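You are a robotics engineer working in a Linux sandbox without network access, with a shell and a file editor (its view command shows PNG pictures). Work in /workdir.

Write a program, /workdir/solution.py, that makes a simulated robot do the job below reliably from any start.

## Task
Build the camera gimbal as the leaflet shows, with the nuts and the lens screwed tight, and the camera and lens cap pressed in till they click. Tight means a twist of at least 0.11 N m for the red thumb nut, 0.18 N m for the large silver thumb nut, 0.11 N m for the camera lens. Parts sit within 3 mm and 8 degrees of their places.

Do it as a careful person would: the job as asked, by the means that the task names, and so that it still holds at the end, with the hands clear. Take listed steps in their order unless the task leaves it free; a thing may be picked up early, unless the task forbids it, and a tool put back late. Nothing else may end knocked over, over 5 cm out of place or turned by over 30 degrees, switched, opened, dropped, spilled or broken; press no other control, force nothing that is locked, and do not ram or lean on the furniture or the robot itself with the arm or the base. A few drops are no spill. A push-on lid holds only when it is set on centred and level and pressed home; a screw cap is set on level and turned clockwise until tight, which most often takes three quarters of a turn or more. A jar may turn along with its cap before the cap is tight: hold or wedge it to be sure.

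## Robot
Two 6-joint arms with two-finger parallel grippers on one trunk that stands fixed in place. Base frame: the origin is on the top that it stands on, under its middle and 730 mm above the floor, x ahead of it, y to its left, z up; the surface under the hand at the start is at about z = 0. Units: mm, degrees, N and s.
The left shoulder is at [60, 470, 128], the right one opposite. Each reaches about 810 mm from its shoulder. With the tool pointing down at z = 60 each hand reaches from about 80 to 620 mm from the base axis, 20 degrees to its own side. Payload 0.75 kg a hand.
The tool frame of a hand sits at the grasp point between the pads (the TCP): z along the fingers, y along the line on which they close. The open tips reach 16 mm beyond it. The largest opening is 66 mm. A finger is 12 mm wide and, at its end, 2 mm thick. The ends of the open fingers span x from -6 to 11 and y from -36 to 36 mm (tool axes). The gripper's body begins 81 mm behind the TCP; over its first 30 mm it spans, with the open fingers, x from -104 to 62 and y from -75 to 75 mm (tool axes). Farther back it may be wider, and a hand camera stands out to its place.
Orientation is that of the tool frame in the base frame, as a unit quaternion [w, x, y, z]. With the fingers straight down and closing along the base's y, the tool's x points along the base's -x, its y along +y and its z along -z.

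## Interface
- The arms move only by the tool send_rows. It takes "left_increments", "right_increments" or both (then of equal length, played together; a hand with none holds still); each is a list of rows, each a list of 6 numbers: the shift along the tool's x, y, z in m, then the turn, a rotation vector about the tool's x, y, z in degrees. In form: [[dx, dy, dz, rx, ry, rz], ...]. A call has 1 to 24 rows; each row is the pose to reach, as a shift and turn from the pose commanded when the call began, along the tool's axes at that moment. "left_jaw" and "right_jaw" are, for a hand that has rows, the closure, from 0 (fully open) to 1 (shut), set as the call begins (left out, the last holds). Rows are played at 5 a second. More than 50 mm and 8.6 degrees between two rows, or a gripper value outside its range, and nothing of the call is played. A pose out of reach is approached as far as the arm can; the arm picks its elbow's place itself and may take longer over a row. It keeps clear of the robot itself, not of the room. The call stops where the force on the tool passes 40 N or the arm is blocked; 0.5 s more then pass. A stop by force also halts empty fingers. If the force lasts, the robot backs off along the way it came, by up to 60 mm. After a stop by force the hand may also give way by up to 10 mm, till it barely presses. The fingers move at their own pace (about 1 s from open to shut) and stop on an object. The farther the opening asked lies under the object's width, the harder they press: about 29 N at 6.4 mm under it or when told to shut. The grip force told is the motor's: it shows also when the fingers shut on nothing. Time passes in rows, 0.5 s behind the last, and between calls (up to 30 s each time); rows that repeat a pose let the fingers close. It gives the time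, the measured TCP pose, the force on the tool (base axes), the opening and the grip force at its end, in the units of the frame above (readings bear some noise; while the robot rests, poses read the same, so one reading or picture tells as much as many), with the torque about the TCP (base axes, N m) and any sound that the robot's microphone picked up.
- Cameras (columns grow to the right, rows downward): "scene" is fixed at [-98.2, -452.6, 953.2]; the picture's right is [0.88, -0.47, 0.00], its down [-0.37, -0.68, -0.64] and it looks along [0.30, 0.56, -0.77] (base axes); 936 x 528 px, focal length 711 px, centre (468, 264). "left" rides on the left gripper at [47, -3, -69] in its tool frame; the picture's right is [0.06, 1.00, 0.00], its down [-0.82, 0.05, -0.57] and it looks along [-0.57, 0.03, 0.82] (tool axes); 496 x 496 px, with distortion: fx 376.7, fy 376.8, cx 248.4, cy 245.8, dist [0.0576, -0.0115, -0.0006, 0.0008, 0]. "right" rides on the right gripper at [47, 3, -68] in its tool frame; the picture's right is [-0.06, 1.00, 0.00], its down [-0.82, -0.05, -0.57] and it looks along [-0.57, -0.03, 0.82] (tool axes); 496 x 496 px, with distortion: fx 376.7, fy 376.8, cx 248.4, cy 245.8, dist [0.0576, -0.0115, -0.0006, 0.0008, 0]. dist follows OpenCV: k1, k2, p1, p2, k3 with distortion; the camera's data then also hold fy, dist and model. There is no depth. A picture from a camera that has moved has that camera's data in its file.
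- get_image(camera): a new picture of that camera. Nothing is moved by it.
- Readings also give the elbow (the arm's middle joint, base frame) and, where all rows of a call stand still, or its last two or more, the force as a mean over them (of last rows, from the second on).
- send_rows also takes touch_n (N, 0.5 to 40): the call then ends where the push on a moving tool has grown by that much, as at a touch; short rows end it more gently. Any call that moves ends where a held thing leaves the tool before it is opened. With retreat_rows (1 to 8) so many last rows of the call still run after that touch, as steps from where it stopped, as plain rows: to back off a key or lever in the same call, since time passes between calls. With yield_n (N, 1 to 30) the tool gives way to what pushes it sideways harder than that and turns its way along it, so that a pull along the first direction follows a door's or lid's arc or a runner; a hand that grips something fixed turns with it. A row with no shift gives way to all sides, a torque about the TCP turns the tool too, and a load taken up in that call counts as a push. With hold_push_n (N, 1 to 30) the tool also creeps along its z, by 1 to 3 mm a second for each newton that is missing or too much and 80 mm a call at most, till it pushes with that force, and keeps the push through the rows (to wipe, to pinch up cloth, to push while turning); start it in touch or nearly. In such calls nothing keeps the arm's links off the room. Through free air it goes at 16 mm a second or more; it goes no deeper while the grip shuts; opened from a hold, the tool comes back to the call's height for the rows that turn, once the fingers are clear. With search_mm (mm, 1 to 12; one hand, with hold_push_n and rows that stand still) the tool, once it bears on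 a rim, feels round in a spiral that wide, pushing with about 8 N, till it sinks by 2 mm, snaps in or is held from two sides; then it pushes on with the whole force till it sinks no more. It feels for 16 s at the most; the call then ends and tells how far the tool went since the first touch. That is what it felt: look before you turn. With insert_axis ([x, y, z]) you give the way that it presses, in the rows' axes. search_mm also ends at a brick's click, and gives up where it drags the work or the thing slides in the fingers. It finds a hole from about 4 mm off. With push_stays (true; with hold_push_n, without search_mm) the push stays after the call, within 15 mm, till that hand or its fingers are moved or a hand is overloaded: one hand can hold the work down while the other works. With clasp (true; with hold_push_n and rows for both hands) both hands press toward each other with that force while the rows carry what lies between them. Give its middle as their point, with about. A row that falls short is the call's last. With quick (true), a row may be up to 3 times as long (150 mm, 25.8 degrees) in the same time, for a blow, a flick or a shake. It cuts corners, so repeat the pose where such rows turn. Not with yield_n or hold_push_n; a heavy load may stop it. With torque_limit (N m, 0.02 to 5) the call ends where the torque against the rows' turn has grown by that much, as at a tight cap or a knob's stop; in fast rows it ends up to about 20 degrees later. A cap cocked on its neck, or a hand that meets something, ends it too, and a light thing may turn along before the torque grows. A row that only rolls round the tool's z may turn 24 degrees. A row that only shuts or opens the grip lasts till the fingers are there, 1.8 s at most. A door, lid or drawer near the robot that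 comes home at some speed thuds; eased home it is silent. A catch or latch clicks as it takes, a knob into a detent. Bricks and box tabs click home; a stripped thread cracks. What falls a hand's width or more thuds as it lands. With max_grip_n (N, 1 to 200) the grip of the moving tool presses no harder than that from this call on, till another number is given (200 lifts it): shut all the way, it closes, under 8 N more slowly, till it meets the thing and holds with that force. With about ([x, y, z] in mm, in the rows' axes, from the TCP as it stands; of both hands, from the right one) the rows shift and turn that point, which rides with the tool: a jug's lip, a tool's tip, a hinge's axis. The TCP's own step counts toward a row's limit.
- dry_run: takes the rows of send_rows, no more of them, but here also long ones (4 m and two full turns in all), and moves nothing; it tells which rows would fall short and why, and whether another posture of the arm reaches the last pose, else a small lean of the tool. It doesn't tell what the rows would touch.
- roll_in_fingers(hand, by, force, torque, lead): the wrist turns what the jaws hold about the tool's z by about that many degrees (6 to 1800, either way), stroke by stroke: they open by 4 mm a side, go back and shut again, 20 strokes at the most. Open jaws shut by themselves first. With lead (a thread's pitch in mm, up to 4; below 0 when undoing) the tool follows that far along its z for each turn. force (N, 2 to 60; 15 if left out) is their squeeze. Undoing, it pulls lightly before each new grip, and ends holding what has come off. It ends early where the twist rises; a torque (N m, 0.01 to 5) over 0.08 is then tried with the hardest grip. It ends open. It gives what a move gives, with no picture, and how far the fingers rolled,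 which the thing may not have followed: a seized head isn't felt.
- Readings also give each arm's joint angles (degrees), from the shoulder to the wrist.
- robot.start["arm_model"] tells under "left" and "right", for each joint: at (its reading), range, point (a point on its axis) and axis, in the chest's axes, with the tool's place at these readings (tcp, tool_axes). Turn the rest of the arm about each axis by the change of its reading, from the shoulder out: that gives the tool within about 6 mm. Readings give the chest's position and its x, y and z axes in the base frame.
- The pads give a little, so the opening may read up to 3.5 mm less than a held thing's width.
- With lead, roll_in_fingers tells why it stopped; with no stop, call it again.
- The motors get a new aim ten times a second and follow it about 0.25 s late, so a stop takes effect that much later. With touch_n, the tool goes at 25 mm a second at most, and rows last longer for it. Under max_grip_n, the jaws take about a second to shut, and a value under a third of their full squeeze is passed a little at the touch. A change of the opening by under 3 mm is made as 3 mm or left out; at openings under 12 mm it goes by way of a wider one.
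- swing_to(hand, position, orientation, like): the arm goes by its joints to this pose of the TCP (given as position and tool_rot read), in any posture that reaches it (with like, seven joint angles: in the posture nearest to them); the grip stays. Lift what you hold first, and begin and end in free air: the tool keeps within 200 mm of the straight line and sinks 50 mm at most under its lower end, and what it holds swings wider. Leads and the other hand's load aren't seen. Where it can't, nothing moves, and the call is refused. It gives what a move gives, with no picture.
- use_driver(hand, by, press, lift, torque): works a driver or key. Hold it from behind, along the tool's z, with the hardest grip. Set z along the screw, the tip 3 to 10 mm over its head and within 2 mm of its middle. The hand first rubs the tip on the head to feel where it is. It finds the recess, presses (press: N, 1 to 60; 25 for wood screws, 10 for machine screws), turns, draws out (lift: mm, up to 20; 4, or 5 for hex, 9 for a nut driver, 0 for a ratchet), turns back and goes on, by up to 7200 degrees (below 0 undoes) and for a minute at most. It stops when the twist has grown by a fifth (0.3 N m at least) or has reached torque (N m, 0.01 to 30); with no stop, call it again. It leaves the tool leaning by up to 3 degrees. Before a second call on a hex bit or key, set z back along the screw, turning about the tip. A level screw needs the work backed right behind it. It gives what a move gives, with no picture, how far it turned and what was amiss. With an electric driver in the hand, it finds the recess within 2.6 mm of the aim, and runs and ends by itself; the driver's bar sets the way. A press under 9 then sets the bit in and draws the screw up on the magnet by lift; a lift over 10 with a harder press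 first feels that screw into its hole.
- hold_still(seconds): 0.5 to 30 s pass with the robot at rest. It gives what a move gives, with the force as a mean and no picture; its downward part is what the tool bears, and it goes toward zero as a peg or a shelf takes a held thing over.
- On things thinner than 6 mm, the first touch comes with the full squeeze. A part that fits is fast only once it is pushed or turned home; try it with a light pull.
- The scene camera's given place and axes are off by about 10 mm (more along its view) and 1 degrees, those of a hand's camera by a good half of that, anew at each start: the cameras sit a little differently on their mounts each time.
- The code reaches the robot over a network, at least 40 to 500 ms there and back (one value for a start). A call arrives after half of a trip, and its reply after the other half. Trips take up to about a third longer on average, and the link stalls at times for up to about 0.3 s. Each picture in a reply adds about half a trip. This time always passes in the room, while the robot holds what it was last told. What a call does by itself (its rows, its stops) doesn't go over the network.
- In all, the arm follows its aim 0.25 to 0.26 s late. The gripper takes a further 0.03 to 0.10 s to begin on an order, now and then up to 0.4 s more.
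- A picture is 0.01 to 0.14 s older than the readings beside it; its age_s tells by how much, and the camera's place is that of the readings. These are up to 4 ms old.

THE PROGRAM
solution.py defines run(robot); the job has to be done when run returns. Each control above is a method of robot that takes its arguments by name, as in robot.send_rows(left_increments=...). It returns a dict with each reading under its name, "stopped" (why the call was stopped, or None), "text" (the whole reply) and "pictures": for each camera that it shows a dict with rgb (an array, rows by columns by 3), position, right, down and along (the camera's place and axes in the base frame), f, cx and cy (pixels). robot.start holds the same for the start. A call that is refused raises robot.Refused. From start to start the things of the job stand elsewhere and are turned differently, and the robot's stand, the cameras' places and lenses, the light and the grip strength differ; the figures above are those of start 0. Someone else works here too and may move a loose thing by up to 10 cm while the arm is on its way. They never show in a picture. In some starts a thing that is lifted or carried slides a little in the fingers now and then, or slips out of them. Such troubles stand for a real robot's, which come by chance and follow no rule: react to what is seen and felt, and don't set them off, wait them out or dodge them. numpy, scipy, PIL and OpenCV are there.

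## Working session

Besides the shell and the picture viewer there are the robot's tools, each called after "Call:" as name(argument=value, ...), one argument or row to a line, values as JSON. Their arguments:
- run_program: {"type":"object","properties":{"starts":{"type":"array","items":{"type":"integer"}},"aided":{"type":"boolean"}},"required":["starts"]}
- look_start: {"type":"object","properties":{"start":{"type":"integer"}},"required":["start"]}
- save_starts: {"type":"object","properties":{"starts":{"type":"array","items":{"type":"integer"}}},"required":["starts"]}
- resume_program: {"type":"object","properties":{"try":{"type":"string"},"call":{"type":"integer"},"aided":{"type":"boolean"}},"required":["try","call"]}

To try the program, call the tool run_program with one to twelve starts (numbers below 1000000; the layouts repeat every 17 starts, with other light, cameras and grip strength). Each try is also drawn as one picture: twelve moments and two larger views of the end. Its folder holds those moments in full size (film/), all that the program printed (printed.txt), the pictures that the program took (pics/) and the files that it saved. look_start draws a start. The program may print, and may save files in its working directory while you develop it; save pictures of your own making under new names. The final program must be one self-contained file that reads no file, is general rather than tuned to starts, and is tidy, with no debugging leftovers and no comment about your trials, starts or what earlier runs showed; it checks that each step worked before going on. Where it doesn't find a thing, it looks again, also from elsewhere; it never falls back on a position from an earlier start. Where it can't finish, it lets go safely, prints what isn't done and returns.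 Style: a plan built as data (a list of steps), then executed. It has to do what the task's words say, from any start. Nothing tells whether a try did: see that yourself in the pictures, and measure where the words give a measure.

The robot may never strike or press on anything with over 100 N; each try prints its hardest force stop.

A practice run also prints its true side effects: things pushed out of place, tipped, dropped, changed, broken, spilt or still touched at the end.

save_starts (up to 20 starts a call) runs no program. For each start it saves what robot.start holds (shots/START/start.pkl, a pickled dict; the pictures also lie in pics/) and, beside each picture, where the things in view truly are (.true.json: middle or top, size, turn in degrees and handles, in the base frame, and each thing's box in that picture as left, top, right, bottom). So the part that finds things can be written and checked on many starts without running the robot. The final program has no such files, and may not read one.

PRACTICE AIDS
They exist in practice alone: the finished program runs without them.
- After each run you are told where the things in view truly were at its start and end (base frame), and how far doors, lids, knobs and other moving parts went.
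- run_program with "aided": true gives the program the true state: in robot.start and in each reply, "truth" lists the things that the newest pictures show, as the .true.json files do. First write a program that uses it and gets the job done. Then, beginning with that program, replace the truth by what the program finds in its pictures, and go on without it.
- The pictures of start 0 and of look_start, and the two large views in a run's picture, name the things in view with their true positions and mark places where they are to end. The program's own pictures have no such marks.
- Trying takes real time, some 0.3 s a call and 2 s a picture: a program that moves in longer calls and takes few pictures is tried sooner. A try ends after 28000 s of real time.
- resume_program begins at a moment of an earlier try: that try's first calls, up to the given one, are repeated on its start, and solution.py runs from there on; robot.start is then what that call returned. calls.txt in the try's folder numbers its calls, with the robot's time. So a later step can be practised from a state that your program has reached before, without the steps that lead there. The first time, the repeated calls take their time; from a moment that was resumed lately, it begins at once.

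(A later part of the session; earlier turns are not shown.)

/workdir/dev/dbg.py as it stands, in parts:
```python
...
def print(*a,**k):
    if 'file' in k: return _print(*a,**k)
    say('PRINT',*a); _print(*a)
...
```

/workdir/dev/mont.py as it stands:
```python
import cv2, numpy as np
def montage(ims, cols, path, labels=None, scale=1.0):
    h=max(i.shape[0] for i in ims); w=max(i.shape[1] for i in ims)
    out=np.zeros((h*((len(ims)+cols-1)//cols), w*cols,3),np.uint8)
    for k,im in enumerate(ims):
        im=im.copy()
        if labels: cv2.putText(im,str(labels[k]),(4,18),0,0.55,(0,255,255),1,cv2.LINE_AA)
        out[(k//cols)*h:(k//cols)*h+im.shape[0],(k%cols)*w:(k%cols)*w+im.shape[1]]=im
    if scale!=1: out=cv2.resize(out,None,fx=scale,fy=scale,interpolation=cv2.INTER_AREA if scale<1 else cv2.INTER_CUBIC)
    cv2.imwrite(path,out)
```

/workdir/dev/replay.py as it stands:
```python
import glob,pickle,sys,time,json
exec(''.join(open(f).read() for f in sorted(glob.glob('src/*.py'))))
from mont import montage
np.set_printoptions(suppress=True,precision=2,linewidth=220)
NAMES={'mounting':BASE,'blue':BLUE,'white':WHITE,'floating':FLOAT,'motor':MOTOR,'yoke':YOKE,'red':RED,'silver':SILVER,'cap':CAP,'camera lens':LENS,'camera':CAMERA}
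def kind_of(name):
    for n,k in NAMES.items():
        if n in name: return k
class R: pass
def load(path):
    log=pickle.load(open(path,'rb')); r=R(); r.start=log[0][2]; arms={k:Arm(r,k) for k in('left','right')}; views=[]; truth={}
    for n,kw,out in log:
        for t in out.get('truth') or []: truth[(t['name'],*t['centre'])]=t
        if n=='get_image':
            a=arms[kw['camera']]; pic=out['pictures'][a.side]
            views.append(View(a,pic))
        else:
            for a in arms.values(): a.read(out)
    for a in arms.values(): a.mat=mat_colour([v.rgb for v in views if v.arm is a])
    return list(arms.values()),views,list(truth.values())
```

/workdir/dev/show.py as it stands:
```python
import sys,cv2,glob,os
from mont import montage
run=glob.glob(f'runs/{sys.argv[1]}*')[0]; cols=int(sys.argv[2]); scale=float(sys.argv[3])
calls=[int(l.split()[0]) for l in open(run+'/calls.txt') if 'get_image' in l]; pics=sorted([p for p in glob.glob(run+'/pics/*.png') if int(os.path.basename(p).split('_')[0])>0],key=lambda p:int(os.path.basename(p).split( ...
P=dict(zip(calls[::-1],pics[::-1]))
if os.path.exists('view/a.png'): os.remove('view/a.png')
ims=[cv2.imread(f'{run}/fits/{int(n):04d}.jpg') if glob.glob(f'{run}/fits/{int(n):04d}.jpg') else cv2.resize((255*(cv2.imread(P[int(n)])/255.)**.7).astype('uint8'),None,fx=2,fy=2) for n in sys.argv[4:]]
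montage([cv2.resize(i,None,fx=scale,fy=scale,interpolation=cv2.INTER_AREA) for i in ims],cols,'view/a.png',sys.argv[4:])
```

```bash
cd /workdir; ls runs/042_start1/ runs/042_start1/film | head -40; for s in 3 5 6 7 9 12; do echo "=== $s"; grep -E "PRINT|stopped|left the tool" runs/042_start$s/log.txt | grep -v "torque\|twist" | cut -c1-190 | head -14; done
```

```text
runs/042_start1/:
calls.txt
ck
film
film.png
fits
log.txt
pics
printed.txt
sends.pkl
solution.py

runs/042_start1/film:
00_0s.png
01_78s.png
02_134s.png
03_310s.png
04_595s.png
05_820s.png
06_1121s.png
07_1380s.png
08_1885s.png
09_2576s.png
10_2857s.png
11_3241s.png
=== 3
[26 35s]   > send_rows {'left_jaw': 0.0} ['stopped in row 11 (left hand): the arm was blocked (hand on the other arm); the commanded pose is now the measured one']
[28 38s]   > send_rows {'left_jaw': 0.0} ['stopped in row 7 (left hand): the arm was blocked (hand on the other arm); the commanded pose is now the measured one']
[30 40s]   > send_rows {'left_jaw': 0.0} ['stopped in row 6 (left hand): the arm was blocked (hand on the other arm); the commanded pose is now the measured one']
[32 42s]   > send_rows {'left_jaw': 0.0} ['stopped in row 6 (left hand): the arm was blocked (hand on the other arm); the commanded pose is now the measured one']
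[34 43s]   > send_rows {'left_jaw': 0.0} ['stopped in row 3 (left hand): the force on the tool passed its limit at 47 N (the readings are from after the stop) (hand on the other arm); the co
[36 45s]   > send_rows {'left_jaw': 0.0} ['stopped in row 4 (left hand): the force on the tool passed its limit at 43 N (the readings are from after the stop) (hand on the other arm); the co
[38 47s]   > send_rows {'left_jaw': 0.0} ['stopped in row 6 (left hand): the arm was blocked (hand on the other arm); the commanded pose is now the measured one']
[268 467s] PRINT put on the blue damper 3: no free way for the right hand
[275 476s] PRINT put on the blue damper 3: no free way for the right hand
[282 484s] PRINT put on the blue damper 3: no free way for the right hand
[289 492s] PRINT put on the blue damper 3: no free way for the right hand
[289 492s] PRINT GAVE UP put on the blue damper 3
=== 5
[338 523s] PRINT put on the blue damper 4: no free way for the right hand
[359 547s] PRINT put on the blue damper 4: no free way for the right hand
[435 664s] PRINT put on the floating plate: the floating plate is not where it was
[719 942s] PRINT put on the floating plate: the floating plate is nowhere to be seen
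[1004 1223s] PRINT put on the floating plate: the floating plate is nowhere to be seen
[1293 1519s] PRINT put on the floating plate: the floating plate is nowhere to be seen
[1293 1519s] PRINT GAVE UP put on the floating plate
=== 6
[248 379s] PRINT put on the blue damper 3: the blue damper is not where it was
[385 571s] PRINT put on the blue damper 4: the gimbal is not where it was
[389 578s]   > send_rows {} ['stopped in row 12 (left hand): the held thing left the tool; the commanded pose is now the measured one']
[389 578s] PRINT put on the blue damper 4: the left hand was stopped on its way: stopped in row 12 (left hand): the held thing left the tool; the commanded pose is now the measured one
[739 928s] PRINT put on the blue damper 4: the blue damper is nowhere to be seen
[1040 1229s] PRINT put on the blue damper 4: the blue damper is nowhere to be seen
[1040 1229s] PRINT GAVE UP put on the blue damper 4
=== 7
[20 23s]   > send_rows {'left_jaw': 0.0} ['stopped in row 6 (left hand): the arm was blocked (hand on the other arm); the commanded pose is now the measured one']
[22 25s]   > send_rows {'left_jaw': 0.0} ['stopped in row 7 (left hand): the arm was blocked (hand on the other arm); the commanded pose is now the measured one']
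[28 30s]   > send_rows {'left_jaw': 0.0} ['stopped in row 11 (right hand): the arm was blocked (hand on the other arm); the commanded pose is now the measured one']
[247 374s]   > send_rows {'left_jaw': 0.4484848484848485} ['the left upper arm leant on something, up to 46 N', 'hardest press of base, trunk or arm so far: 41 N', 'stopped in row 18 (left h
[247 374s] PRINT put on the blue damper 3: the left hand was stopped on its way: stopped in row 18 (left hand): the arm was blocked (upper arm on something outside); the commanded pose is no
[251 379s]   > send_rows {} ['the left upper arm leant on something, up to 48 N', 'hardest press of base, trunk or arm so far: 47 N', 'stopped in row 6 (left hand): the arm was blocked (uppe
[257 384s]   > send_rows {'left_jaw': 0.4484848484848485} ['the left upper arm leant on something, up to 45 N', 'hardest press of base, trunk or arm so far: 47 N', 'stopped in row 7 (left ha
[257 384s] PRINT put on the blue damper 3: the left hand was stopped on its way: stopped in row 7 (left hand): the arm was blocked (upper arm on something outside); the commanded pose is now
[261 388s]   > send_rows {} ['the left upper arm leant on something, up to 48 N', 'hardest press of base, trunk or arm so far: 48 N', 'stopped in row 5 (left hand): the arm was blocked (uppe
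[267 393s]   > send_rows {'left_jaw': 0.4484848484848485} ['the left upper arm leant on something, up to 66 N', 'hardest press of base, trunk or arm so far: 65 N', 'stopped in row 7 (left ha
[267 393s] PRINT put on the blue damper 3: the left hand was stopped on its way: stopped in row 7 (left hand): the arm was blocked (upper arm on something outside); the commanded pose is now
[271 398s]   > send_rows {} ['the left upper arm leant on something, up to 51 N', 'hardest press of base, trunk or arm so far: 65 N', 'stopped in row 5 (left hand): the arm was blocked (uppe
[277 403s]   > send_rows {'left_jaw': 0.4484848484848485} ['the left upper arm leant on something, up to 45 N', 'hardest press of base, trunk or arm so far: 65 N', 'stopped in row 7 (left ha
[277 403s] PRINT put on the blue damper 3: the left hand was stopped on its way: stopped in row 7 (left hand): the arm was blocked (upper arm on something outside); the commanded pose is now
=== 9
[349 534s]   > send_rows {} ['stopped in row 4 (left hand): the held thing left the tool; the commanded pose is now the measured one']
[349 534s] PRINT put on the floating plate: the floating plate could not be lifted
[635 974s] PRINT put on the red thumb nut 2: the red thumb nut has shifted in the fingers
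[1038 1671s]   > send_rows {} ['stopped in row 4 (left hand): the held thing left the tool; the commanded pose is now the measured one']
[1038 1671s] PRINT put on the pan motor: the pan motor could not be lifted
[1665 2664s] PRINT DONE
=== 12
[254 412s] PRINT put on the blue damper 3: the blue damper is not where it was
[602 970s]   > send_rows {} ['stopped in row 5 (left hand): the held thing left the tool; the commanded pose is now the measured one']
[602 970s] PRINT put on the red thumb nut 2: the left hand was stopped on its way: stopped in row 5 (left hand): the held thing left the tool; the commanded pose is now the measured one
[1064 1780s] PRINT put on the silver thumb nut: no free way for the right hand
[1093 1819s] PRINT put on the silver thumb nut: no free way for the right hand
[1123 1859s] PRINT put on the silver thumb nut: no free way for the right hand
[1150 1893s] PRINT put on the silver thumb nut: no free way for the right hand
[1150 1893s] PRINT GAVE UP put on the silver thumb nut
```

View /workdir/start0/pics/000_scene.png

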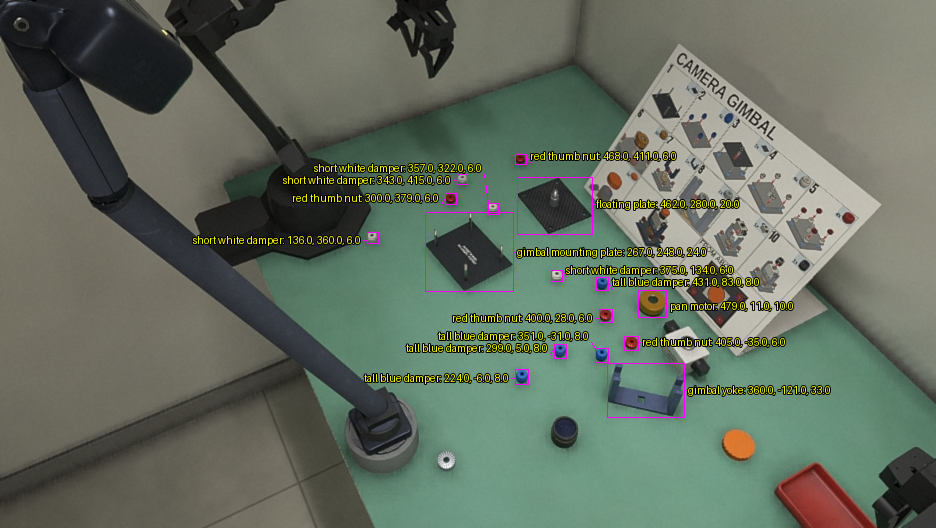

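```bash
cd /workdir; for s in 3 5 12; do echo "=== $s"; grep -n -B9 -m1 "no free way" runs/042_start$s/log.txt | cut -c1-260; done; python3 - <<'E'
import pickle,numpy as np
np.set_printoptions(suppress=True,precision=0,linewidth=200)
for s in range(17):
    st=pickle.load(open(f'shots/{s}/start.pkl','rb'))
    print(s,np.array(st['left_position']),np.array(st['left_joint angles']),np.array(st['right_position']),np.array(st['right_joint angles']))
L=pickle.load(open('runs/042_start7/sends.pkl','rb'))
for l in L:
    if 243<=l[0]<=252: print(l[0],l[1],l[2],l[3],l[4])
E
```

```text
=== 3
424-[242 422s] STEP put on the blue damper 3
425-[248 430s]   fit spot q 0.86 n 99 at [492.44 -12.02   0.  ] moved [-0.13  0.32  0.  ] [ 0.  0. -0.]
426-[253 438s]   settle 3 [-0.03 -0.04 -0.16]
427-[255 442s]  picked blue damper by right lean 15 at [492. -12.] tcp [488.49 -12.82  49.55] tilt 14.7 q6 36 w 16.3 Fz -2.9 Mz 0.01 part [491.1  -12.09  29.2 ]
428-[263 464s]   feel_down True 3 tcp [193.78  54.03  19.64] tilt 15.1 q6 -124 w 16.3 Fz 10.11 Mz 0.02 part [191.08  53.08  -0.68]
429-[266 467s]   fit spot q 0.91 n 99 at [190.32  53.19   0.  ] moved [-0.76  0.11  0.  ] [ 0. -0. -0.]
430-[266 467s]  put down [192.  54.]
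431-[267 467s]   dry right hand would fall short: row 19 (row 19: joint 6 at its end (1 is at the shoulder); short by 17.0 mm and 186.0 degrees; another posture of the arm reaches the last pose)
432-[268 467s]   dry right hand would fall short: row 11, 12 (row 11: joint 6 at its end (1 is at the shoulder); short by 30.0 mm and 184.0 degrees; another posture of the arm reaches the last pose)
433:[268 467s] PRINT put on the blue damper 3: no free way for the right hand
=== 5
549-[318 490s]   dip 2.2 went 1.2 tcp [225.52 155.    61.8 ] tilt 0.2 q6 -6 w 16.3 Fz 1.3 Mz -0.01 part [226.06 154.16  41.74]
550-[323 498s]   feel_down True 4 tcp [225.01 154.59  25.01] tilt 0.5 q6 -7 w 17.3 Fz 11.07 Mz 0.06 part [225.76 153.7    4.96]
551-[326 501s]   fit spot q 0.69 n 186 at [225.16 154.36  -0.  ] moved [-1.79  0.46 -0.  ] [-0.   0.  -0.5]
552-[326 501s]   fit confirm q 0.79 n 76 at [225.24 154.69   6.3 ] moved [0.08 0.33 0.3 ] [-0.  0. -0.]
553-[326 501s] CHECKPOINT put on the blue damper 3 cpu 73
554-[326 501s] STEP put on the blue damper 4
555-[333 515s]   fit spot q 0.92 n 99 at [134.54 -35.61   0.  ] moved [-0.52  0.17  0.  ] [0. 0. 0.]
556-[336 520s]   settle 1 [ 0.62 -0.31 -0.89]
557-[338 523s]  picked blue damper by right lean 15 at [135. -36.] tcp [137.84 -37.38  49.08] tilt 14.8 q6 -103 w 16.5 Fz -3.1 Mz -0.04 part [134.31 -36.75  29.57]
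558:[338 523s] PRINT put on the blue damper 4: no free way for the right hand
=== 12
917-[1044 1748s]   dip 2.2 went 2.3 tcp [386.38 307.83  95.22] tilt 0.7 q6 -27 w 9.0 Fz 1.5 Mz 0.02 part [383.14 350.83  46.01]
918-[1045 1750s]   feel_down True 1 tcp [386.38 307.83  95.02] tilt 0.7 q6 -27 w 9.0 Fz 6.1 Mz -0.01 part [383.22 350.84  45.81]
919-[1048 1754s]   fit spot q 0.68 n 806 at [382.5  350.69  -0.  ] moved [-1.35 -0.13 -0.  ] [-0.  -0.  -0.3]
920-[1048 1754s]   fit confirm q 0.64 n 333 at [382.55 350.87  45.81] moved [ 0.05  0.18 -0.19] [ 0. -0.  0.]
921-[1048 1754s] CHECKPOINT put on the yoke cpu 132
922-[1048 1754s] STEP put on the silver thumb nut
923-[1055 1766s]   fit spot q 0.78 n 88 at [  63.87 -128.11   -0.  ] moved [-0.16  1.38 -0.  ] [-0. -0.  0.]
924-[1062 1777s]   settle 5 [-0.2  -0.56  0.04]
925-[1064 1780s]  picked silver thumb nut by right lean 30 at [  64. -128.] tcp [  73.83 -134.23   47.05] tilt 29.6 q6 -111 w 24.8 Fz -2.7 Mz -0.07 part [  65.32 -129.29   27.73]
926:[1064 1780s] PRINT put on the silver thumb nut: no free way for the right hand
0 [312. 486. 238.] [ -4. -20.   0. 108.  -0.  92.  -4.] [ 396. -469.  205.] [ 0. -4.  0. 99.  0. 85.  0.]
1 [360. 450. 304.] [  4.  -9.   0.  86.   0. 104.   4.] [290.  -3. 209.] [ 64.  39.   0.  34.   0. 108.  64.]
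2 [281. 216. 313.] [ 49.  -2.   0.  76.   0. 106.  49.] [288. -31. 230.] [ 62.  31.   0.  44.   0. 106.  62.]
3 [408. 316. 249.] [24.  5.  0. 80.  0. 96. 24.] [353. -23. 208.] [ 57.  50.   0.  14.   0. 117.  57.]
4 [321. 269. 272.] [38. -5.  0. 87.  0. 98. 38.] [343. -89. 210.] [53. 24.  0. 59.  0. 97. 53.]
5 [314. 165. 247.] [50.  8.  0. 76.  0. 96. 50.] [346. -77. 210.] [54. 28.  0. 54.  0. 99. 54.]
6 [329. 131. 209.] [52. 15.  0. 74.  0. 92. 52.] [ 382. -171.  210.] [43. 16.  0. 72. -0. 93. 43.]
7 [271. 229. 326.] [ 49.  -4.   0.  76.   0. 109.  49.] [290.  -4. 209.] [ 64.  39.   0.  35.   0. 107.  64.]
8 [340.  97. 210.] [53. 23.  0. 62.  0. 96. 53.] [ 326. -139.  211.] [51. 13.  0. 76.  0. 92. 51.]
9 [344. 457. 248.] [  3. -14.   0. 101.  -0.  93.   2.] [ 396. -469.  205.] [ 0. -4.  0. 99.  0. 85.  0.]
10 [342. 418. 256.] [ 10. -13.   0.  99.  -0.  95.  10.] [288. -30. 232.] [ 63.  32.   0.  42.   0. 106.  62.]
11 [369. 315. 286.] [ 27.  -1.   0.  80.   0. 101.  27.] [290.   5. 208.] [ 64.  44.   0.  26.   0. 111.  64.]
12 [310. 356. 274.] [ 25. -15.   0.  98.  -0.  98.  24.] [ 396. -470.  205.] [ 0. -4.  0. 99. -0. 85. -0.]
13 [278. 378. 278.] [ 23. -22.   0. 102.   0. 100.  23.] [ 396. -469.  204.] [ 0. -4.  0. 99.  0. 86.  0.]
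14 [342. 286. 273.] [33. -3.  0. 86.  0. 98. 33.] [351. -48. 209.] [ 55.  36.   0.  40.  -0. 105.  55.]
15 [298. 440. 303.] [  7. -20.   0.  96.   0. 105.   7.] [ 396. -470.  204.] [ 0. -4.  0. 99. -0. 85. -0.]
16 [394. 368. 242.] [17. -1.  0. 89.  0. 93. 17.] [349. -61. 209.] [ 55.  32.   0.  47.   0. 102.  55.]
243 left [ -7.  -7. 126.  -0.  58.  -2.] [ -7.  -5. 127.  -0.  58.  -2.] [0.3, -0.3, -3.8]
247 left [-60. -22. 142.  -0.  60.   2.] [-60. -22. 142.  -0.  60.   2.] [-0.7, 0.2, -1.0]
248 left [-60. -23. 142.  -0.  60.   2.] [-60. -22. 142.  -0.  61.   2.] [-0.7, 0.0, -2.4]
249 left [-60. -23. 142.  -0.  60.   2.] [-60. -22. 142.  -0.  60.   2.] [-0.21, -0.36, -2.65]
251 left [-60. -22. 138.   0.  68.   2.] [-60. -22. 138.   0.  68.   2.] [1.4, -3.2, -1.0]
252 right [  0. -14. 108.  -0.  85.   0.] [  0. -14. 108.  -0.  85.   0.] [0.8, 0.0, 1.8]
```

```bash
cd /workdir; cat dev/t26.py | head -60; ls dev; grep -h " parts " runs/042_start7/log.txt | cut -c1-900; grep -h " site" runs/042_start*/log.txt
```

```text
exec(open('dev/replay.py').read())
cv2.setNumThreads(1)
for s in sys.argv[1:]:
    t0=time.process_time()
    arms,views,truth=load(f'runs/012_start{s}/log.pkl')
    tips=[finger_pixels([v for v in views if v.arm is a]) for a in arms]
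    for v in views: v.locate()
    seen=[x for v in views for x in sightings(v,[BLUE,WHITE,RED,MOTOR,CAP],10)]; t1=time.process_time()
    calibrate(arms,views,seen,tips,np.geomspace(30,1,14)); t2=time.process_time()
    seen=[x for v in views for x in sightings(v,KIT)]; t3=time.process_time()
    bench=Bench(); take_stock(bench,views,seen); t4=time.process_time(); bench.chart(views,[a.shoulder for a in arms]); t5=time.process_time()
    print(s,'times',np.diff([t0,t1,t2,t3,t4,t5]).round(0),'missing',[k.name for k in bench.missing],'clutter',len(bench.clutter))
    out=[]
    for p in bench.parts:
        near=[x for x in seen if np.linalg.norm((x.frame-p.frame)[:3,3])<10]; T=[t for t in truth if kind_of(t['name']) is p.kind]
        e=min([np.linalg.norm(p.frame[:2,3]-t['centre'][:2]) for t in T],default=-1)
        out.append('%s %d/%d e%.0f'%(p.kind.name[:5],sum(x.kind is p.kind for x in near),len(near),e))
    print('  ','; '.join(out)); print('   strays',[(x.kind.name[:6],*x.frame[:2,3].round().astype(int).tolist(),round(float(x.quality),2)) for x in seen if not any(np.linalg.norm((x.frame-p.frame)[:3,3])<10 for p in bench.parts)])
    H=np.zeros(CELLS.shape[:2]); np.maximum.at(H,cell_of(bench.clutter),bench.clutter[:,2]+12)
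    im=cv2.applyColorMap((H*255/300).astype(np.uint8),cv2.COLORMAP_JET); im[H==0]=0; im[bench.open_mat]=(60,110,60)
    for p in bench.parts: im[footprint(p)]=255
    cv2.imwrite(f'view/map{s}.png',cv2.resize(im[::-1,::-1],None,fx=2.8,fy=2.8,interpolation=cv2.INTER_NEAREST))
    pickle.dump(dict(parts=[(p.kind.name,p.frame) for p in bench.parts],open_mat=bench.open_mat,clutter=bench.clutter,err=[a.errors for a in arms]),open(f'dev/bench{s}.pkl','wb'))
ba0.pkl
ba10.pkl
ba6.pkl
base.py
bench0.pkl
bench1.pkl
bench2.pkl
bench3.pkl
bench4.pkl
bench5.pkl
bench6.pkl
bench7.pkl
bench8.pkl
cal0.pkl
cal4.pkl
dbg.py
e.py
e1.py
e10.py
e11.py
e12.py
e13.py
e14.py
e15.py
e16.py
e17.py
e18.py
e19.py
e2.py
e3.py
e4.py
e5.py
e6.py
e7.py
e8.py
e9.py
ed.py
go.sh
lag.pkl
lg.sh
lib0.py
mk.sh
mont.py
obs0.pkl
obs1.pkl
obs2.pkl
obs3.pkl
obs4.pkl
obs5.pkl
obs6.pkl
obs7.pkl
obs8.pkl
par.txt
plot.py
rec.py
rec2.py
replay.py
show.py
src_ctx3
src_ctx5
t1.py
t10.py
t11.py
t12.py
t13.py
t14.py
t15.py
t16.py
t17.py
t18.py
t19.py
t2.py
t20.py
t21.py
t22.py
t23.py
t24.py
t25.py
t26.py
t27.py
t28.py
t29.py
t3.py
t4.py
t4g.py
t5.py
t6.py
t7.py
t8.py
t9.py
views0.pkl
vis0.py
x0.py
x1.py
xarm.py
[150 234s]  parts [('red thumb nut', 334, 76), ('white damper', 303, 124), ('mounting plate', 322, -53), ('silver thumb nut', 241, 81), ('blue damper', 301, 222), ('camera', 346, -198), ('blue damper', 130, 120), ('white damper', 224, 184), ('white damper', 181, -57), ('lens', 241, -301), ('blue damper', 126, -138), ('floating plate', 411, 228), ('white damper', 154, 21), ('lens cap', 514, -263), ('blue damper', 133, 338), ('red thumb nut', 110, 193), ('yoke', 295, -374), ('red thumb nut', 252, 335), ('red thumb nut', 184, 369), ('pan motor', 128, -213)] missing []
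[150 234s] CHECKPOINT find the parts cpu 63
[150 287s]  site [384. 444.   0.] base [324.34  61.53  23.5 ]
[147 267s]  site [318. 180.   0.] base [332.69  97.26  23.5 ]
[146 271s]  site [342. 384.   0.] base [406.06 168.05  23.5 ]
[149 241s]  site [390. 354.   0.] base [456.44  12.04  23.5 ]
[145 228s]  site [204. 162.   0.] base [275.71 -19.89  23.5 ]
[176 271s]  site [204. 162.   0.] base [275.71 -19.89  23.5 ]
[185 279s]  site [204. 162.   0.] base [275.71 -19.89  23.5 ]
[139 240s]  site [348. 378.   0.] base [348.73  15.9   23.5 ]
[147 250s]  site [402. 378.   0.] base [378.01 -34.85  23.5 ]
[156 261s]  site [402. 378.   0.] base [378.01 -34.85  23.5 ]
[139 225s]  site [264. 198.   0.] base [258.72  56.6   23.5 ]
[144 226s]  site [396. 396.   0.] base [357.16  18.6   23.5 ]
[150 234s]  site [390. 408.   0.] base [322.17 -52.69  23.5 ]
[150 268s]  site [366. 384.   0.] base [ 265.17 -152.25   23.5 ]
[163 288s]  site [366. 384.   0.] base [ 265.17 -152.25   23.5 ]
[172 298s]  site [366. 384.   0.] base [ 265.17 -152.25   23.5 ]
[151 238s]  site [366. 372.   0.] base [362.29 181.25  23.5 ]
```

```bash
cd /workdir; grep -n -A42 -m1 "STEP put on the blue damper" runs/042_start8/log.txt | cut -c1-215 | grep -v "fit spot\|fit check"; echo; for s in 1 2 3 4 5 6 7 8 9 10 11 12; do echo "s$s: $(grep -c 'dip .* went' runs/042_start$s/log.txt) dips, $(grep -c wiggle runs/042_start$s/log.txt) wiggles, $(grep -c 'fit confirm' runs/042_start$s/log.txt) confirms, $(grep -c 'HOLD' runs/042_start$s/log.txt) holds"; done
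```

```text
512:[210 361s] STEP put on the blue damper 1
514-[217 371s]   settle 1 [-0.18  0.18 -0.18]
515-[219 374s]  picked blue damper by left lean 0 at [388. 266.] tcp [387.87 266.48  48.4 ] tilt 0.3 q6 -14 w 16.2 Fz -2.0 Mz 0.03 part [387.04 266.74  29.39]
516-[222 378s]   HOLD blue damper q 0.76 [-0.3  0.1  0.8 -0.1  1.4  0. ] w 16.2 est [302.9 400.2  76.9] true [([303.0, 403.0, 77.0], 166.0, 1, [69.0, 85.0])]
520-[222 378s]   fit find_axis q 0.10 n 39 at [302.14 398.54  -0.  ] moved [ 0.07  0.01 -0.  ] [-0.  0.  0.]
521-[226 386s]   settle 3 [-0.07  0.19  0.25]
522-[227 387s]   dip 4.2 went 1.6 tcp [303.12 398.42  66.66] tilt 0.6 q6 -2 w 16.2 Fz 8.5 Mz 0.01 part [302.32 398.6   47.66]
523-[228 389s]   dip 2.2 went -0.1 tcp [303.32 398.42  66.76] tilt 0.6 q6 -2 w 16.2 Fz 7.5 Mz 0.05 part [302.52 398.59  47.76]
524-[229 395s]   wiggle tcp [303.61 398.43  66.55] tilt 0.6 q6 -2 w 16.2 Fz 10.7 Mz 0.0 part [302.81 398.68  47.55]
525-[230 396s]   dip 2.2 went -0.1 tcp [303.71 398.52  66.65] tilt 0.6 q6 -2 w 16.2 Fz 8.6 Mz -0.01 part [302.91 398.78  47.65]
526-[234 399s]   HOLD blue damper q 0.75 [-0.1 -0.   0.5  0.5  1.5  0. ] w 16.2 est [300.8 398.9  79.6] true [([301.0, 401.0, 80.0], 167.0, 0, [72.0, 88.0])]
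530-[234 399s] PRINT put on the blue damper 1: the mounting plate is not where it was
531-[242 414s]   feel_down True 3 tcp [387.92 264.86  19.22] tilt 0.7 q6 -14 w 16.2 Fz 5.19 Mz 0.04 part [387.26 265.33   0.21]
533-[245 418s]  put down [387.99 265.73]
534-[251 426s]   fit <genexpr> q 0.69 n 95 at [381.33 218.69   0.  ] moved [-0.3   0.34  0.  ] [ 0.  0. -0.]
535-[251 426s]   fit <genexpr> q 0.33 n 232 at [476.93 223.59  -0.  ] moved [ 5.75 -5.73 -0.  ] [ 0.   0.  -0.3]
536-[251 426s]   fit <genexpr> q 0.49 n 429 at [359.07 391.09   0.  ] moved [-1.47 -0.84  0.  ] [0.  0.  1.5]
537-[251 426s]  search done mounting plate 4
539-[258 437s]   settle 1 [-0.37  0.62 -0.59]
540-[260 440s]  picked blue damper by left lean 0 at [387. 265.] tcp [386.37 266.59  48.09] tilt 0.1 q6 -14 w 15.9 Fz -2.5 Mz 0.02 part [386.11 266.65  29.59]
541-[263 444s]   HOLD blue damper q 0.76 [ 0.2  0.  -0.   0.5  1.   0. ] w 16.2 est [301.9 399.9  77.6] true [([302.0, 402.0, 78.0], 167.0, 0, [70.0, 86.0])]
545-[263 444s]   fit find_axis q 0.04 n 40 at [301.7  399.21  -0.  ] moved [-0.04 -0.03 -0.  ] [ 0. -0.  0.]
546-[269 455s]   settle 5 [-0.33  0.42  0.03]
547-[270 457s]   dip 4.0 went 1.6 tcp [301.8  399.64  65.93] tilt 0.4 q6 -2 w 16.2 Fz 7.3 Mz 0.0 part [301.48 399.94  47.43]
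548-[271 458s]   dip 2.2 went -0.0 tcp [301.9  399.55  65.93] tilt 0.4 q6 -2 w 16.2 Fz 7.5 Mz 0.01 part [301.58 399.84  47.43]
549-[272 464s]   wiggle tcp [302.5  399.44  65.84] tilt 0.5 q6 -2 w 16.2 Fz 9.2 Mz 0.06 part [302.15 399.74  47.34]
550-[273 466s]   dip 2.2 went 0.0 tcp [302.6  399.44  65.84] tilt 0.5 q6 -2 w 16.2 Fz 6.8 Mz -0.02 part [302.25 399.74  47.34]
551-[277 469s]   HOLD blue damper q 0.75 [ 0.1 -0.1  0.2  0.5  1.3  0. ] w 16.2 est [300.5 399.4  79.7] true [([300.0, 402.0, 81.0], 166.0, 0, [73.0, 89.0])]

s1: 52 dips, 10 wiggles, 27 confirms, 19 holds
s2: 79 dips, 37 wiggles, 8 confirms, 27 holds
s3: 9 dips, 3 wiggles, 2 confirms, 3 holds
s4: 2 dips, 0 wiggles, 0 confirms, 5 holds
s5: 12 dips, 4 wiggles, 4 confirms, 4 holds
s6: 18 dips, 6 wiggles, 3 confirms, 7 holds
s7: 4 dips, 0 wiggles, 2 confirms, 2 holds
s8: 18 dips, 6 wiggles, 0 confirms, 10 holds
s9: 50 dips, 8 wiggles, 27 confirms, 20 holds
s10: 36 dips, 6 wiggles, 18 confirms, 15 holds
s11: 12 dips, 4 wiggles, 3 confirms, 7 holds
s12: 46 dips, 12 wiggles, 19 confirms, 15 holds
```

```bash
cd /workdir; for s in 1 2 3 4 5 6 7 8 9 10 11 12; do grep " calib" runs/042_start$s/log.txt | tail -1 | cut -c1-330; done
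```

```text
[150 287s]  calib [ 0.88  0.08  0.35 -2.48  1.33 -2.34  2.13  0.99  0.03  1.05  4.55  1.99 -0.71  0.32  0.57 -0.25 -0.27] [ 0.04 -0.09  0.11  0.02  0.01  0.01 -2.13 -0.99 -0.6  -3.48  1.94  5.03  0.14  0.1  -0.65  0.12  0.02] [-0.03 -0.09 -0.03  0.14]
[145 228s]  calib [ 0.18 -3.01  1.62 -0.2   0.65  1.02  1.16 -2.79 -5.14  0.68  1.1  -4.59  0.06 -0.16 -0.37  1.    0.91] [  0.37  -0.12  -0.22  -0.73   0.91  -1.64  -1.16   2.79   0.78   3.55  -2.16 -13.86   0.05   0.45  -0.06   0.04   0.39] [ 1.96 -0.98  1.1  -1.73]
[139 240s]  calib [ 0.2  -0.15 -0.19 -1.64  0.25  1.31  0.78  0.42 -0.85 -3.21  2.59  0.82  0.29 -0.09  0.21 -0.23  0.2 ] [ 0.14 -0.44  0.32 -1.17  0.34 -2.1  -0.78 -0.42 -1.46 -5.89 -0.87  3.75  0.36  0.19  0.44  0.27  0.29] [ 0.07 -0.04  0.05 -0.06]
[147 250s]  calib [ 0.97 -0.44 -0.3  -2.89  1.72 -0.41  4.07 -0.38 -3.79  2.57  6.65  1.9  -0.12  0.73 -0.43 -0.1   0.02] [ 0.79  0.02  0.26 -2.61 -1.93  0.83 -4.07  0.38  1.51 -1.89 -2.71  0.88  0.3  -0.21 -0.32 -0.1   0.01] [ 0.83 -0.34  0.55 -0.91]
[139 225s]  calib [ 1.09 -0.03 -0.19 -4.35  0.27  2.99  3.7   1.66 -1.18  0.06 -1.52 -9.61 -0.26 -0.53  0.27 -0.52  0.13] [ 0.5   0.84 -0.06 -2.26 -0.71 -1.65 -3.7  -1.66  1.09  3.34  0.16 -0.5  -0.31 -0.47 -0.14  0.01 -0.59] [ 0.05 -0.01  0.03]
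[144 226s]  calib [ -0.63  -1.14   1.09   3.41   2.76  -0.81   0.57  -2.32  -4.85 -10.36  -0.53   9.69  -0.34  -0.24   0.26   0.55  -0.47] [ 0.87 -0.07 -0.05 -1.39  1.08  0.83 -0.57  2.32 -0.3  -3.89 -1.79  2.92 -0.35  0.29 -0.05  0.01  0.06] [ 1.94 -0.55  0.76 -1.97]
[150 234s]  calib [ -0.12  -0.01   0.28   0.06   0.75  -1.8   -0.23   0.35   0.55 -11.44  -3.37   3.12   0.02   0.21  -0.17   0.    -0.09] [ 0.03  0.27  0.14 -0.29  1.41 -3.24  0.23 -0.35  1.38 -0.52 -2.42 -7.97 -0.47 -0.15  0.7   0.02 -0.16] [-0.05  0.08 -0.12  0.1 ]
[150 268s]  calib [ 0.06  0.18  0.02 -1.03  0.18 -0.9   0.72 -0.19  0.1  -5.09  4.2  -3.75  0.23  0.08 -0.18 -0.21 -0.12] [ 0.26  0.09 -0.41 -1.58  1.75 -4.3  -0.72  0.19 -1.24 -2.83 -0.14  7.27 -0.3   0.03 -0.23 -0.08  0.01] [ 0.13 -0.15  0.13 -0.01]
[151 238s]  calib [-0.9   0.39 -0.25  3.23 -0.21  0.03  0.04 -1.53 -0.31 -4.73 -3.39 14.21 -0.09 -0.13  0.22 -0.09 -0.17] [ 0.92  0.4  -0.29 -2.4  -0.59 -4.12 -0.04  1.53 -0.39 -5.06  1.36 -3.2  -0.77  0.32 -0.06  0.12 -0.06] [-0.05 -0.01  0.1 ]
[147 267s]  calib [ 0.1   0.07 -0.02  0.05 -0.12 -4.63  1.06 -0.69 -0.23  6.03 -2.65 -2.07 -0.16  0.04  0.15 -0.01 -0.07] [ 0.36  0.47  0.35 -0.6  -2.28 -1.5  -1.06  0.69  1.12 -3.8   2.86  0.05  0.16  0.05  0.14  0.11 -0.41] [-0.01 -0.03 -0.06  0.1 ]
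[146 271s]  calib [ 0.62  0.24 -0.44 -3.6   0.1  -1.75  3.55  0.07 -1.02  3.7  -2.15 -0.5  -0.47 -0.24 -0.34 -0.32 -0.08] [ 0.92  0.2  -0.18 -4.26 -0.69 -5.89 -3.55 -0.07  1.93 -2.6   1.47  2.21 -0.01  0.14  0.08 -0.15  0.04] [ 0.03  0.03 -0.03  0.08]
[149 241s]  calib [-0.12 -0.15  0.02  1.05 -2.27  1.15 -1.21  0.12 -0.63  2.32  0.42 -1.22  0.37 -0.28 -0.08  0.06  0.07] [-0.4   0.25 -0.16  1.58 -2.29  4.82  1.21 -0.12  1.43  1.75  3.14  3.74 -0.13  0.24  0.21  0.27  0.09] [ 0.16 -0.14  0.13 -0.09]
```

```bash
cd /workdir; for s in 2 4 6 7; do echo == $s; grep -B8 "^.* parts " runs/042_start$s/log.txt | grep "feel_down\|calib\|>" | cut -c1-200; done; sed -n 500,530p runs/042_start8/log.txt | grep "fit\|put down" | cut -c1-170; python3 dev/show.py 042_start8 3 0.55 210 222 234 251 263 277
```

```text
== 2
[111 148s]   fit <genexpr> q 0.27 n 145 at [ 288.65 -579.55   -0.  ] moved [-7.24 -0.49 -0.  ] [ 0.  -0.  -1.1]
[111 148s]   fit <genexpr> q 0.27 n 323 at [ 317.27 -567.52    0.  ] moved [ 3.18 -3.03  0.  ] [ 0.  -0.  -5.2]
[111 148s]   fit <genexpr> q 0.40 n 169 at [ 305.28 -573.19   -0.  ] moved [-5.44 -5.67 -0.  ] [0. 0. 4.]
[116 185s]   feel_down True 1 tcp [246.05 340.78  22.01] tilt 0.1 q6 -1 w 6.5 Fz 1.93 Mz 0.0
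[126 199s]   feel_down True 5 tcp [374.29 333.4   16.06] tilt 1.1 q6 -1 w 6.5 Fz 9.8 Mz 0.03
[134 211s]   feel_down True 3 tcp [334.58  50.15  15.87] tilt 0.5 q6 -1 w 6.5 Fz 9.78 Mz 0.01
[144 226s]   feel_down True 5 tcp [232.19 172.26  15.77] tilt 0.8 q6 -1 w 6.5 Fz 13.74 Mz 0.02
[145 228s]  calib [ 0.18 -3.01  1.62 -0.2   0.65  1.02  1.16 -2.79 -5.14  0.68  1.1  -4.59  0.06 -0.16 -0.37  1.    0.91] [  0.37  -0.12  -0.22  -0.73   0.91  -1.64  -1.16   2.79   0.78   3.55  -2.16 
== 4
[112 165s]   fit <genexpr> q 0.78 n 27 at [ 395.49 -252.11   -0.  ] moved [-2.9  -0.29 -0.  ] [-0.  0.  0.]
[112 165s]   fit <genexpr> q 0.29 n 227 at [ 322.36 -566.19   -0.  ] moved [ 1.74 -1.14 -0.  ] [ 0.  -0.  -5.4]
[112 165s]   fit <genexpr> q 0.39 n 98 at [ 311.05 -568.16   -0.  ] moved [-5.94 -0.92 -0.  ] [-0.  -0.  -6.6]
[120 208s]   feel_down True 4 tcp [225.61 361.57  18.39] tilt 0.4 q6 -1 w 4.9 Fz 2.12 Mz 0.02
[129 222s]   feel_down True 4 tcp [376.4  330.99  15.7 ] tilt 0.9 q6 -0 w 4.9 Fz 8.34 Mz 0.04
[137 234s]   feel_down True 3 tcp [287.3   36.92  16.21] tilt 0.4 q6 0 w 4.9 Fz 10.96 Mz 0.05
[146 248s]   feel_down True 4 tcp [232.45 170.51  15.68] tilt 0.9 q6 -1 w 4.9 Fz 15.12 Mz 0.04
[147 250s]  calib [ 0.97 -0.44 -0.3  -2.89  1.72 -0.41  4.07 -0.38 -3.79  2.57  6.65  1.9  -0.12  0.73 -0.43 -0.1   0.02] [ 0.79  0.02  0.26 -2.61 -1.93  0.83 -4.07  0.38  1.51 -1.89 -2.71  0.88  0.3 
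== 6
[112 149s]   fit <genexpr> q 0.16 n 225 at [ 344.51 -581.78   -0.  ] moved [-6.66 -2.7  -0.  ] [  0.   -0.  -16.3]
[112 149s]   fit <genexpr> q 0.08 n 320 at [ 353.23 -583.1     0.  ] moved [-0.13 -4.8   0.  ] [ 0. -0.  7.]
[112 149s]   fit <genexpr> q 0.20 n 305 at [ 351.29 -563.36    0.  ] moved [1.09 2.49 0.  ] [0.  0.  0.9]
[117 185s]   feel_down True 1 tcp [235.11 340.97  21.42] tilt 0.3 q6 3 w 6.8 Fz 3.44 Mz 0.0
[126 198s]   feel_down True 4 tcp [377.29 324.37  16.11] tilt 0.4 q6 2 w 6.9 Fz 12.73 Mz 0.0
[134 210s]   feel_down True 3 tcp [269.83 -40.75  15.56] tilt 0.7 q6 1 w 6.9 Fz 13.73 Mz -0.07
[143 224s]   feel_down True 4 tcp [237.72 175.94  15.7 ] tilt 0.5 q6 2 w 6.9 Fz 11.18 Mz 0.01
[144 226s]  calib [ -0.63  -1.14   1.09   3.41   2.76  -0.81   0.57  -2.32  -4.85 -10.36  -0.53   9.69  -0.34  -0.24   0.26   0.55  -0.47] [ 0.87 -0.07 -0.05 -1.39  1.08  0.83 -0.57  2.32 -0.3  -3.89 
== 7
[111 146s]   fit <genexpr> q 0.30 n 133 at [ 287.41 -580.76    0.  ] moved [-6.99 -4.26  0.  ] [-0.  -0.  10.4]
[111 146s]   fit <genexpr> q 0.31 n 247 at [ 315.91 -568.62   -0.  ] moved [ 1.96 -4.71 -0.  ] [-0.  -0.  -5.8]
[111 146s]   fit <genexpr> q 0.33 n 127 at [ 304.74 -567.57    0.  ] moved [-5.21 -3.36  0.  ] [ 0.  -0.  -6.4]
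[122 192s]   feel_down True 7 tcp [237.08 385.49  16.51] tilt 1.0 q6 1 w 5.3 Fz 7.71 Mz -0.03
[132 206s]   feel_down True 5 tcp [375.32 324.85  16.26] tilt 0.9 q6 2 w 5.5 Fz 6.57 Mz 0.02
[140 219s]   feel_down True 3 tcp [364.31  32.27  15.56] tilt 0.6 q6 2 w 5.5 Fz 13.92 Mz 0.03
[149 232s]   feel_down True 4 tcp [245.11 139.79  16.2 ] tilt 0.7 q6 2 w 5.5 Fz 5.7 Mz 0.01
[150 234s]  calib [ -0.12  -0.01   0.28   0.06   0.75  -1.8   -0.23   0.35   0.55 -11.44  -3.37   3.12   0.02   0.21  -0.17   0.    -0.09] [ 0.03  0.27  0.14 -0.29  1.41 -3.24  0.23 -0.35  1.38 -0.52 
[191 327s]   fit spot q 0.56 n 94 at [194.64 139.41  -0.  ] moved [ 3.18  1.91 -0.  ] [ 0.   0.  -2.7]
[191 327s]  put down [192. 138.]
[197 338s]   fit spot q 0.65 n 98 at [191.86 137.55  -0.  ] moved [-2.79 -1.86 -0.  ] [-0.  0.  1.]
[210 361s]   fit spot q 0.34 n 97 at [361.43 391.72  -0.  ] moved [-0.75 -0.46 -0.  ] [-0.  -0.  -6.5]
[210 361s]   fit spot q 0.33 n 96 at [361.37 391.7   -0.  ] moved [-0.81 -0.49 -0.  ] [ 0.  -0.  -6.7]
[210 361s]  put down [360. 390.]
[214 366s]   fit spot q 0.86 n 98 at [387.99 265.73   0.  ] moved [ 0.45 -0.77  0.  ] [0. 0. 0.]
[222 378s]   fit check_hold q 0.75 n 83 at [303.   400.3   68.84] moved [ 0.14  0.04 -0.  ] [ 0.  0. -0.]
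[222 378s]   fit spot q 0.32 n 213 at [302.07 398.53   0.  ] moved [-1.56 -1.64  0.  ] [-0.   0.   0.4]
[222 378s]   fit spot q 0.32 n 213 at [302.07 398.53   0.  ] moved [-1.56 -1.64  0.  ] [-0.   0.   0.4]
[222 378s]   fit find_axis q 0.10 n 39 at [302.14 398.54  -0.  ] moved [ 0.07  0.01 -0.  ] [-0.  0.  0.]
[234 399s]   fit check_hold q 0.73 n 84 at [300.87 399.05  71.63] moved [ 0.11  0.15 -0.  ] [0. 0. 0.]
[234 399s]   fit spot q 0.30 n 215 at [301.78 399.46  -0.  ] moved [-0.29  0.93 -0.  ] [ 0.  -0.  -1.1]
[234 399s]   fit spot q 0.30 n 213 at [301.93 399.28   0.  ] moved [-0.14  0.75  0.  ] [-0.  -0.  -0.8]
```

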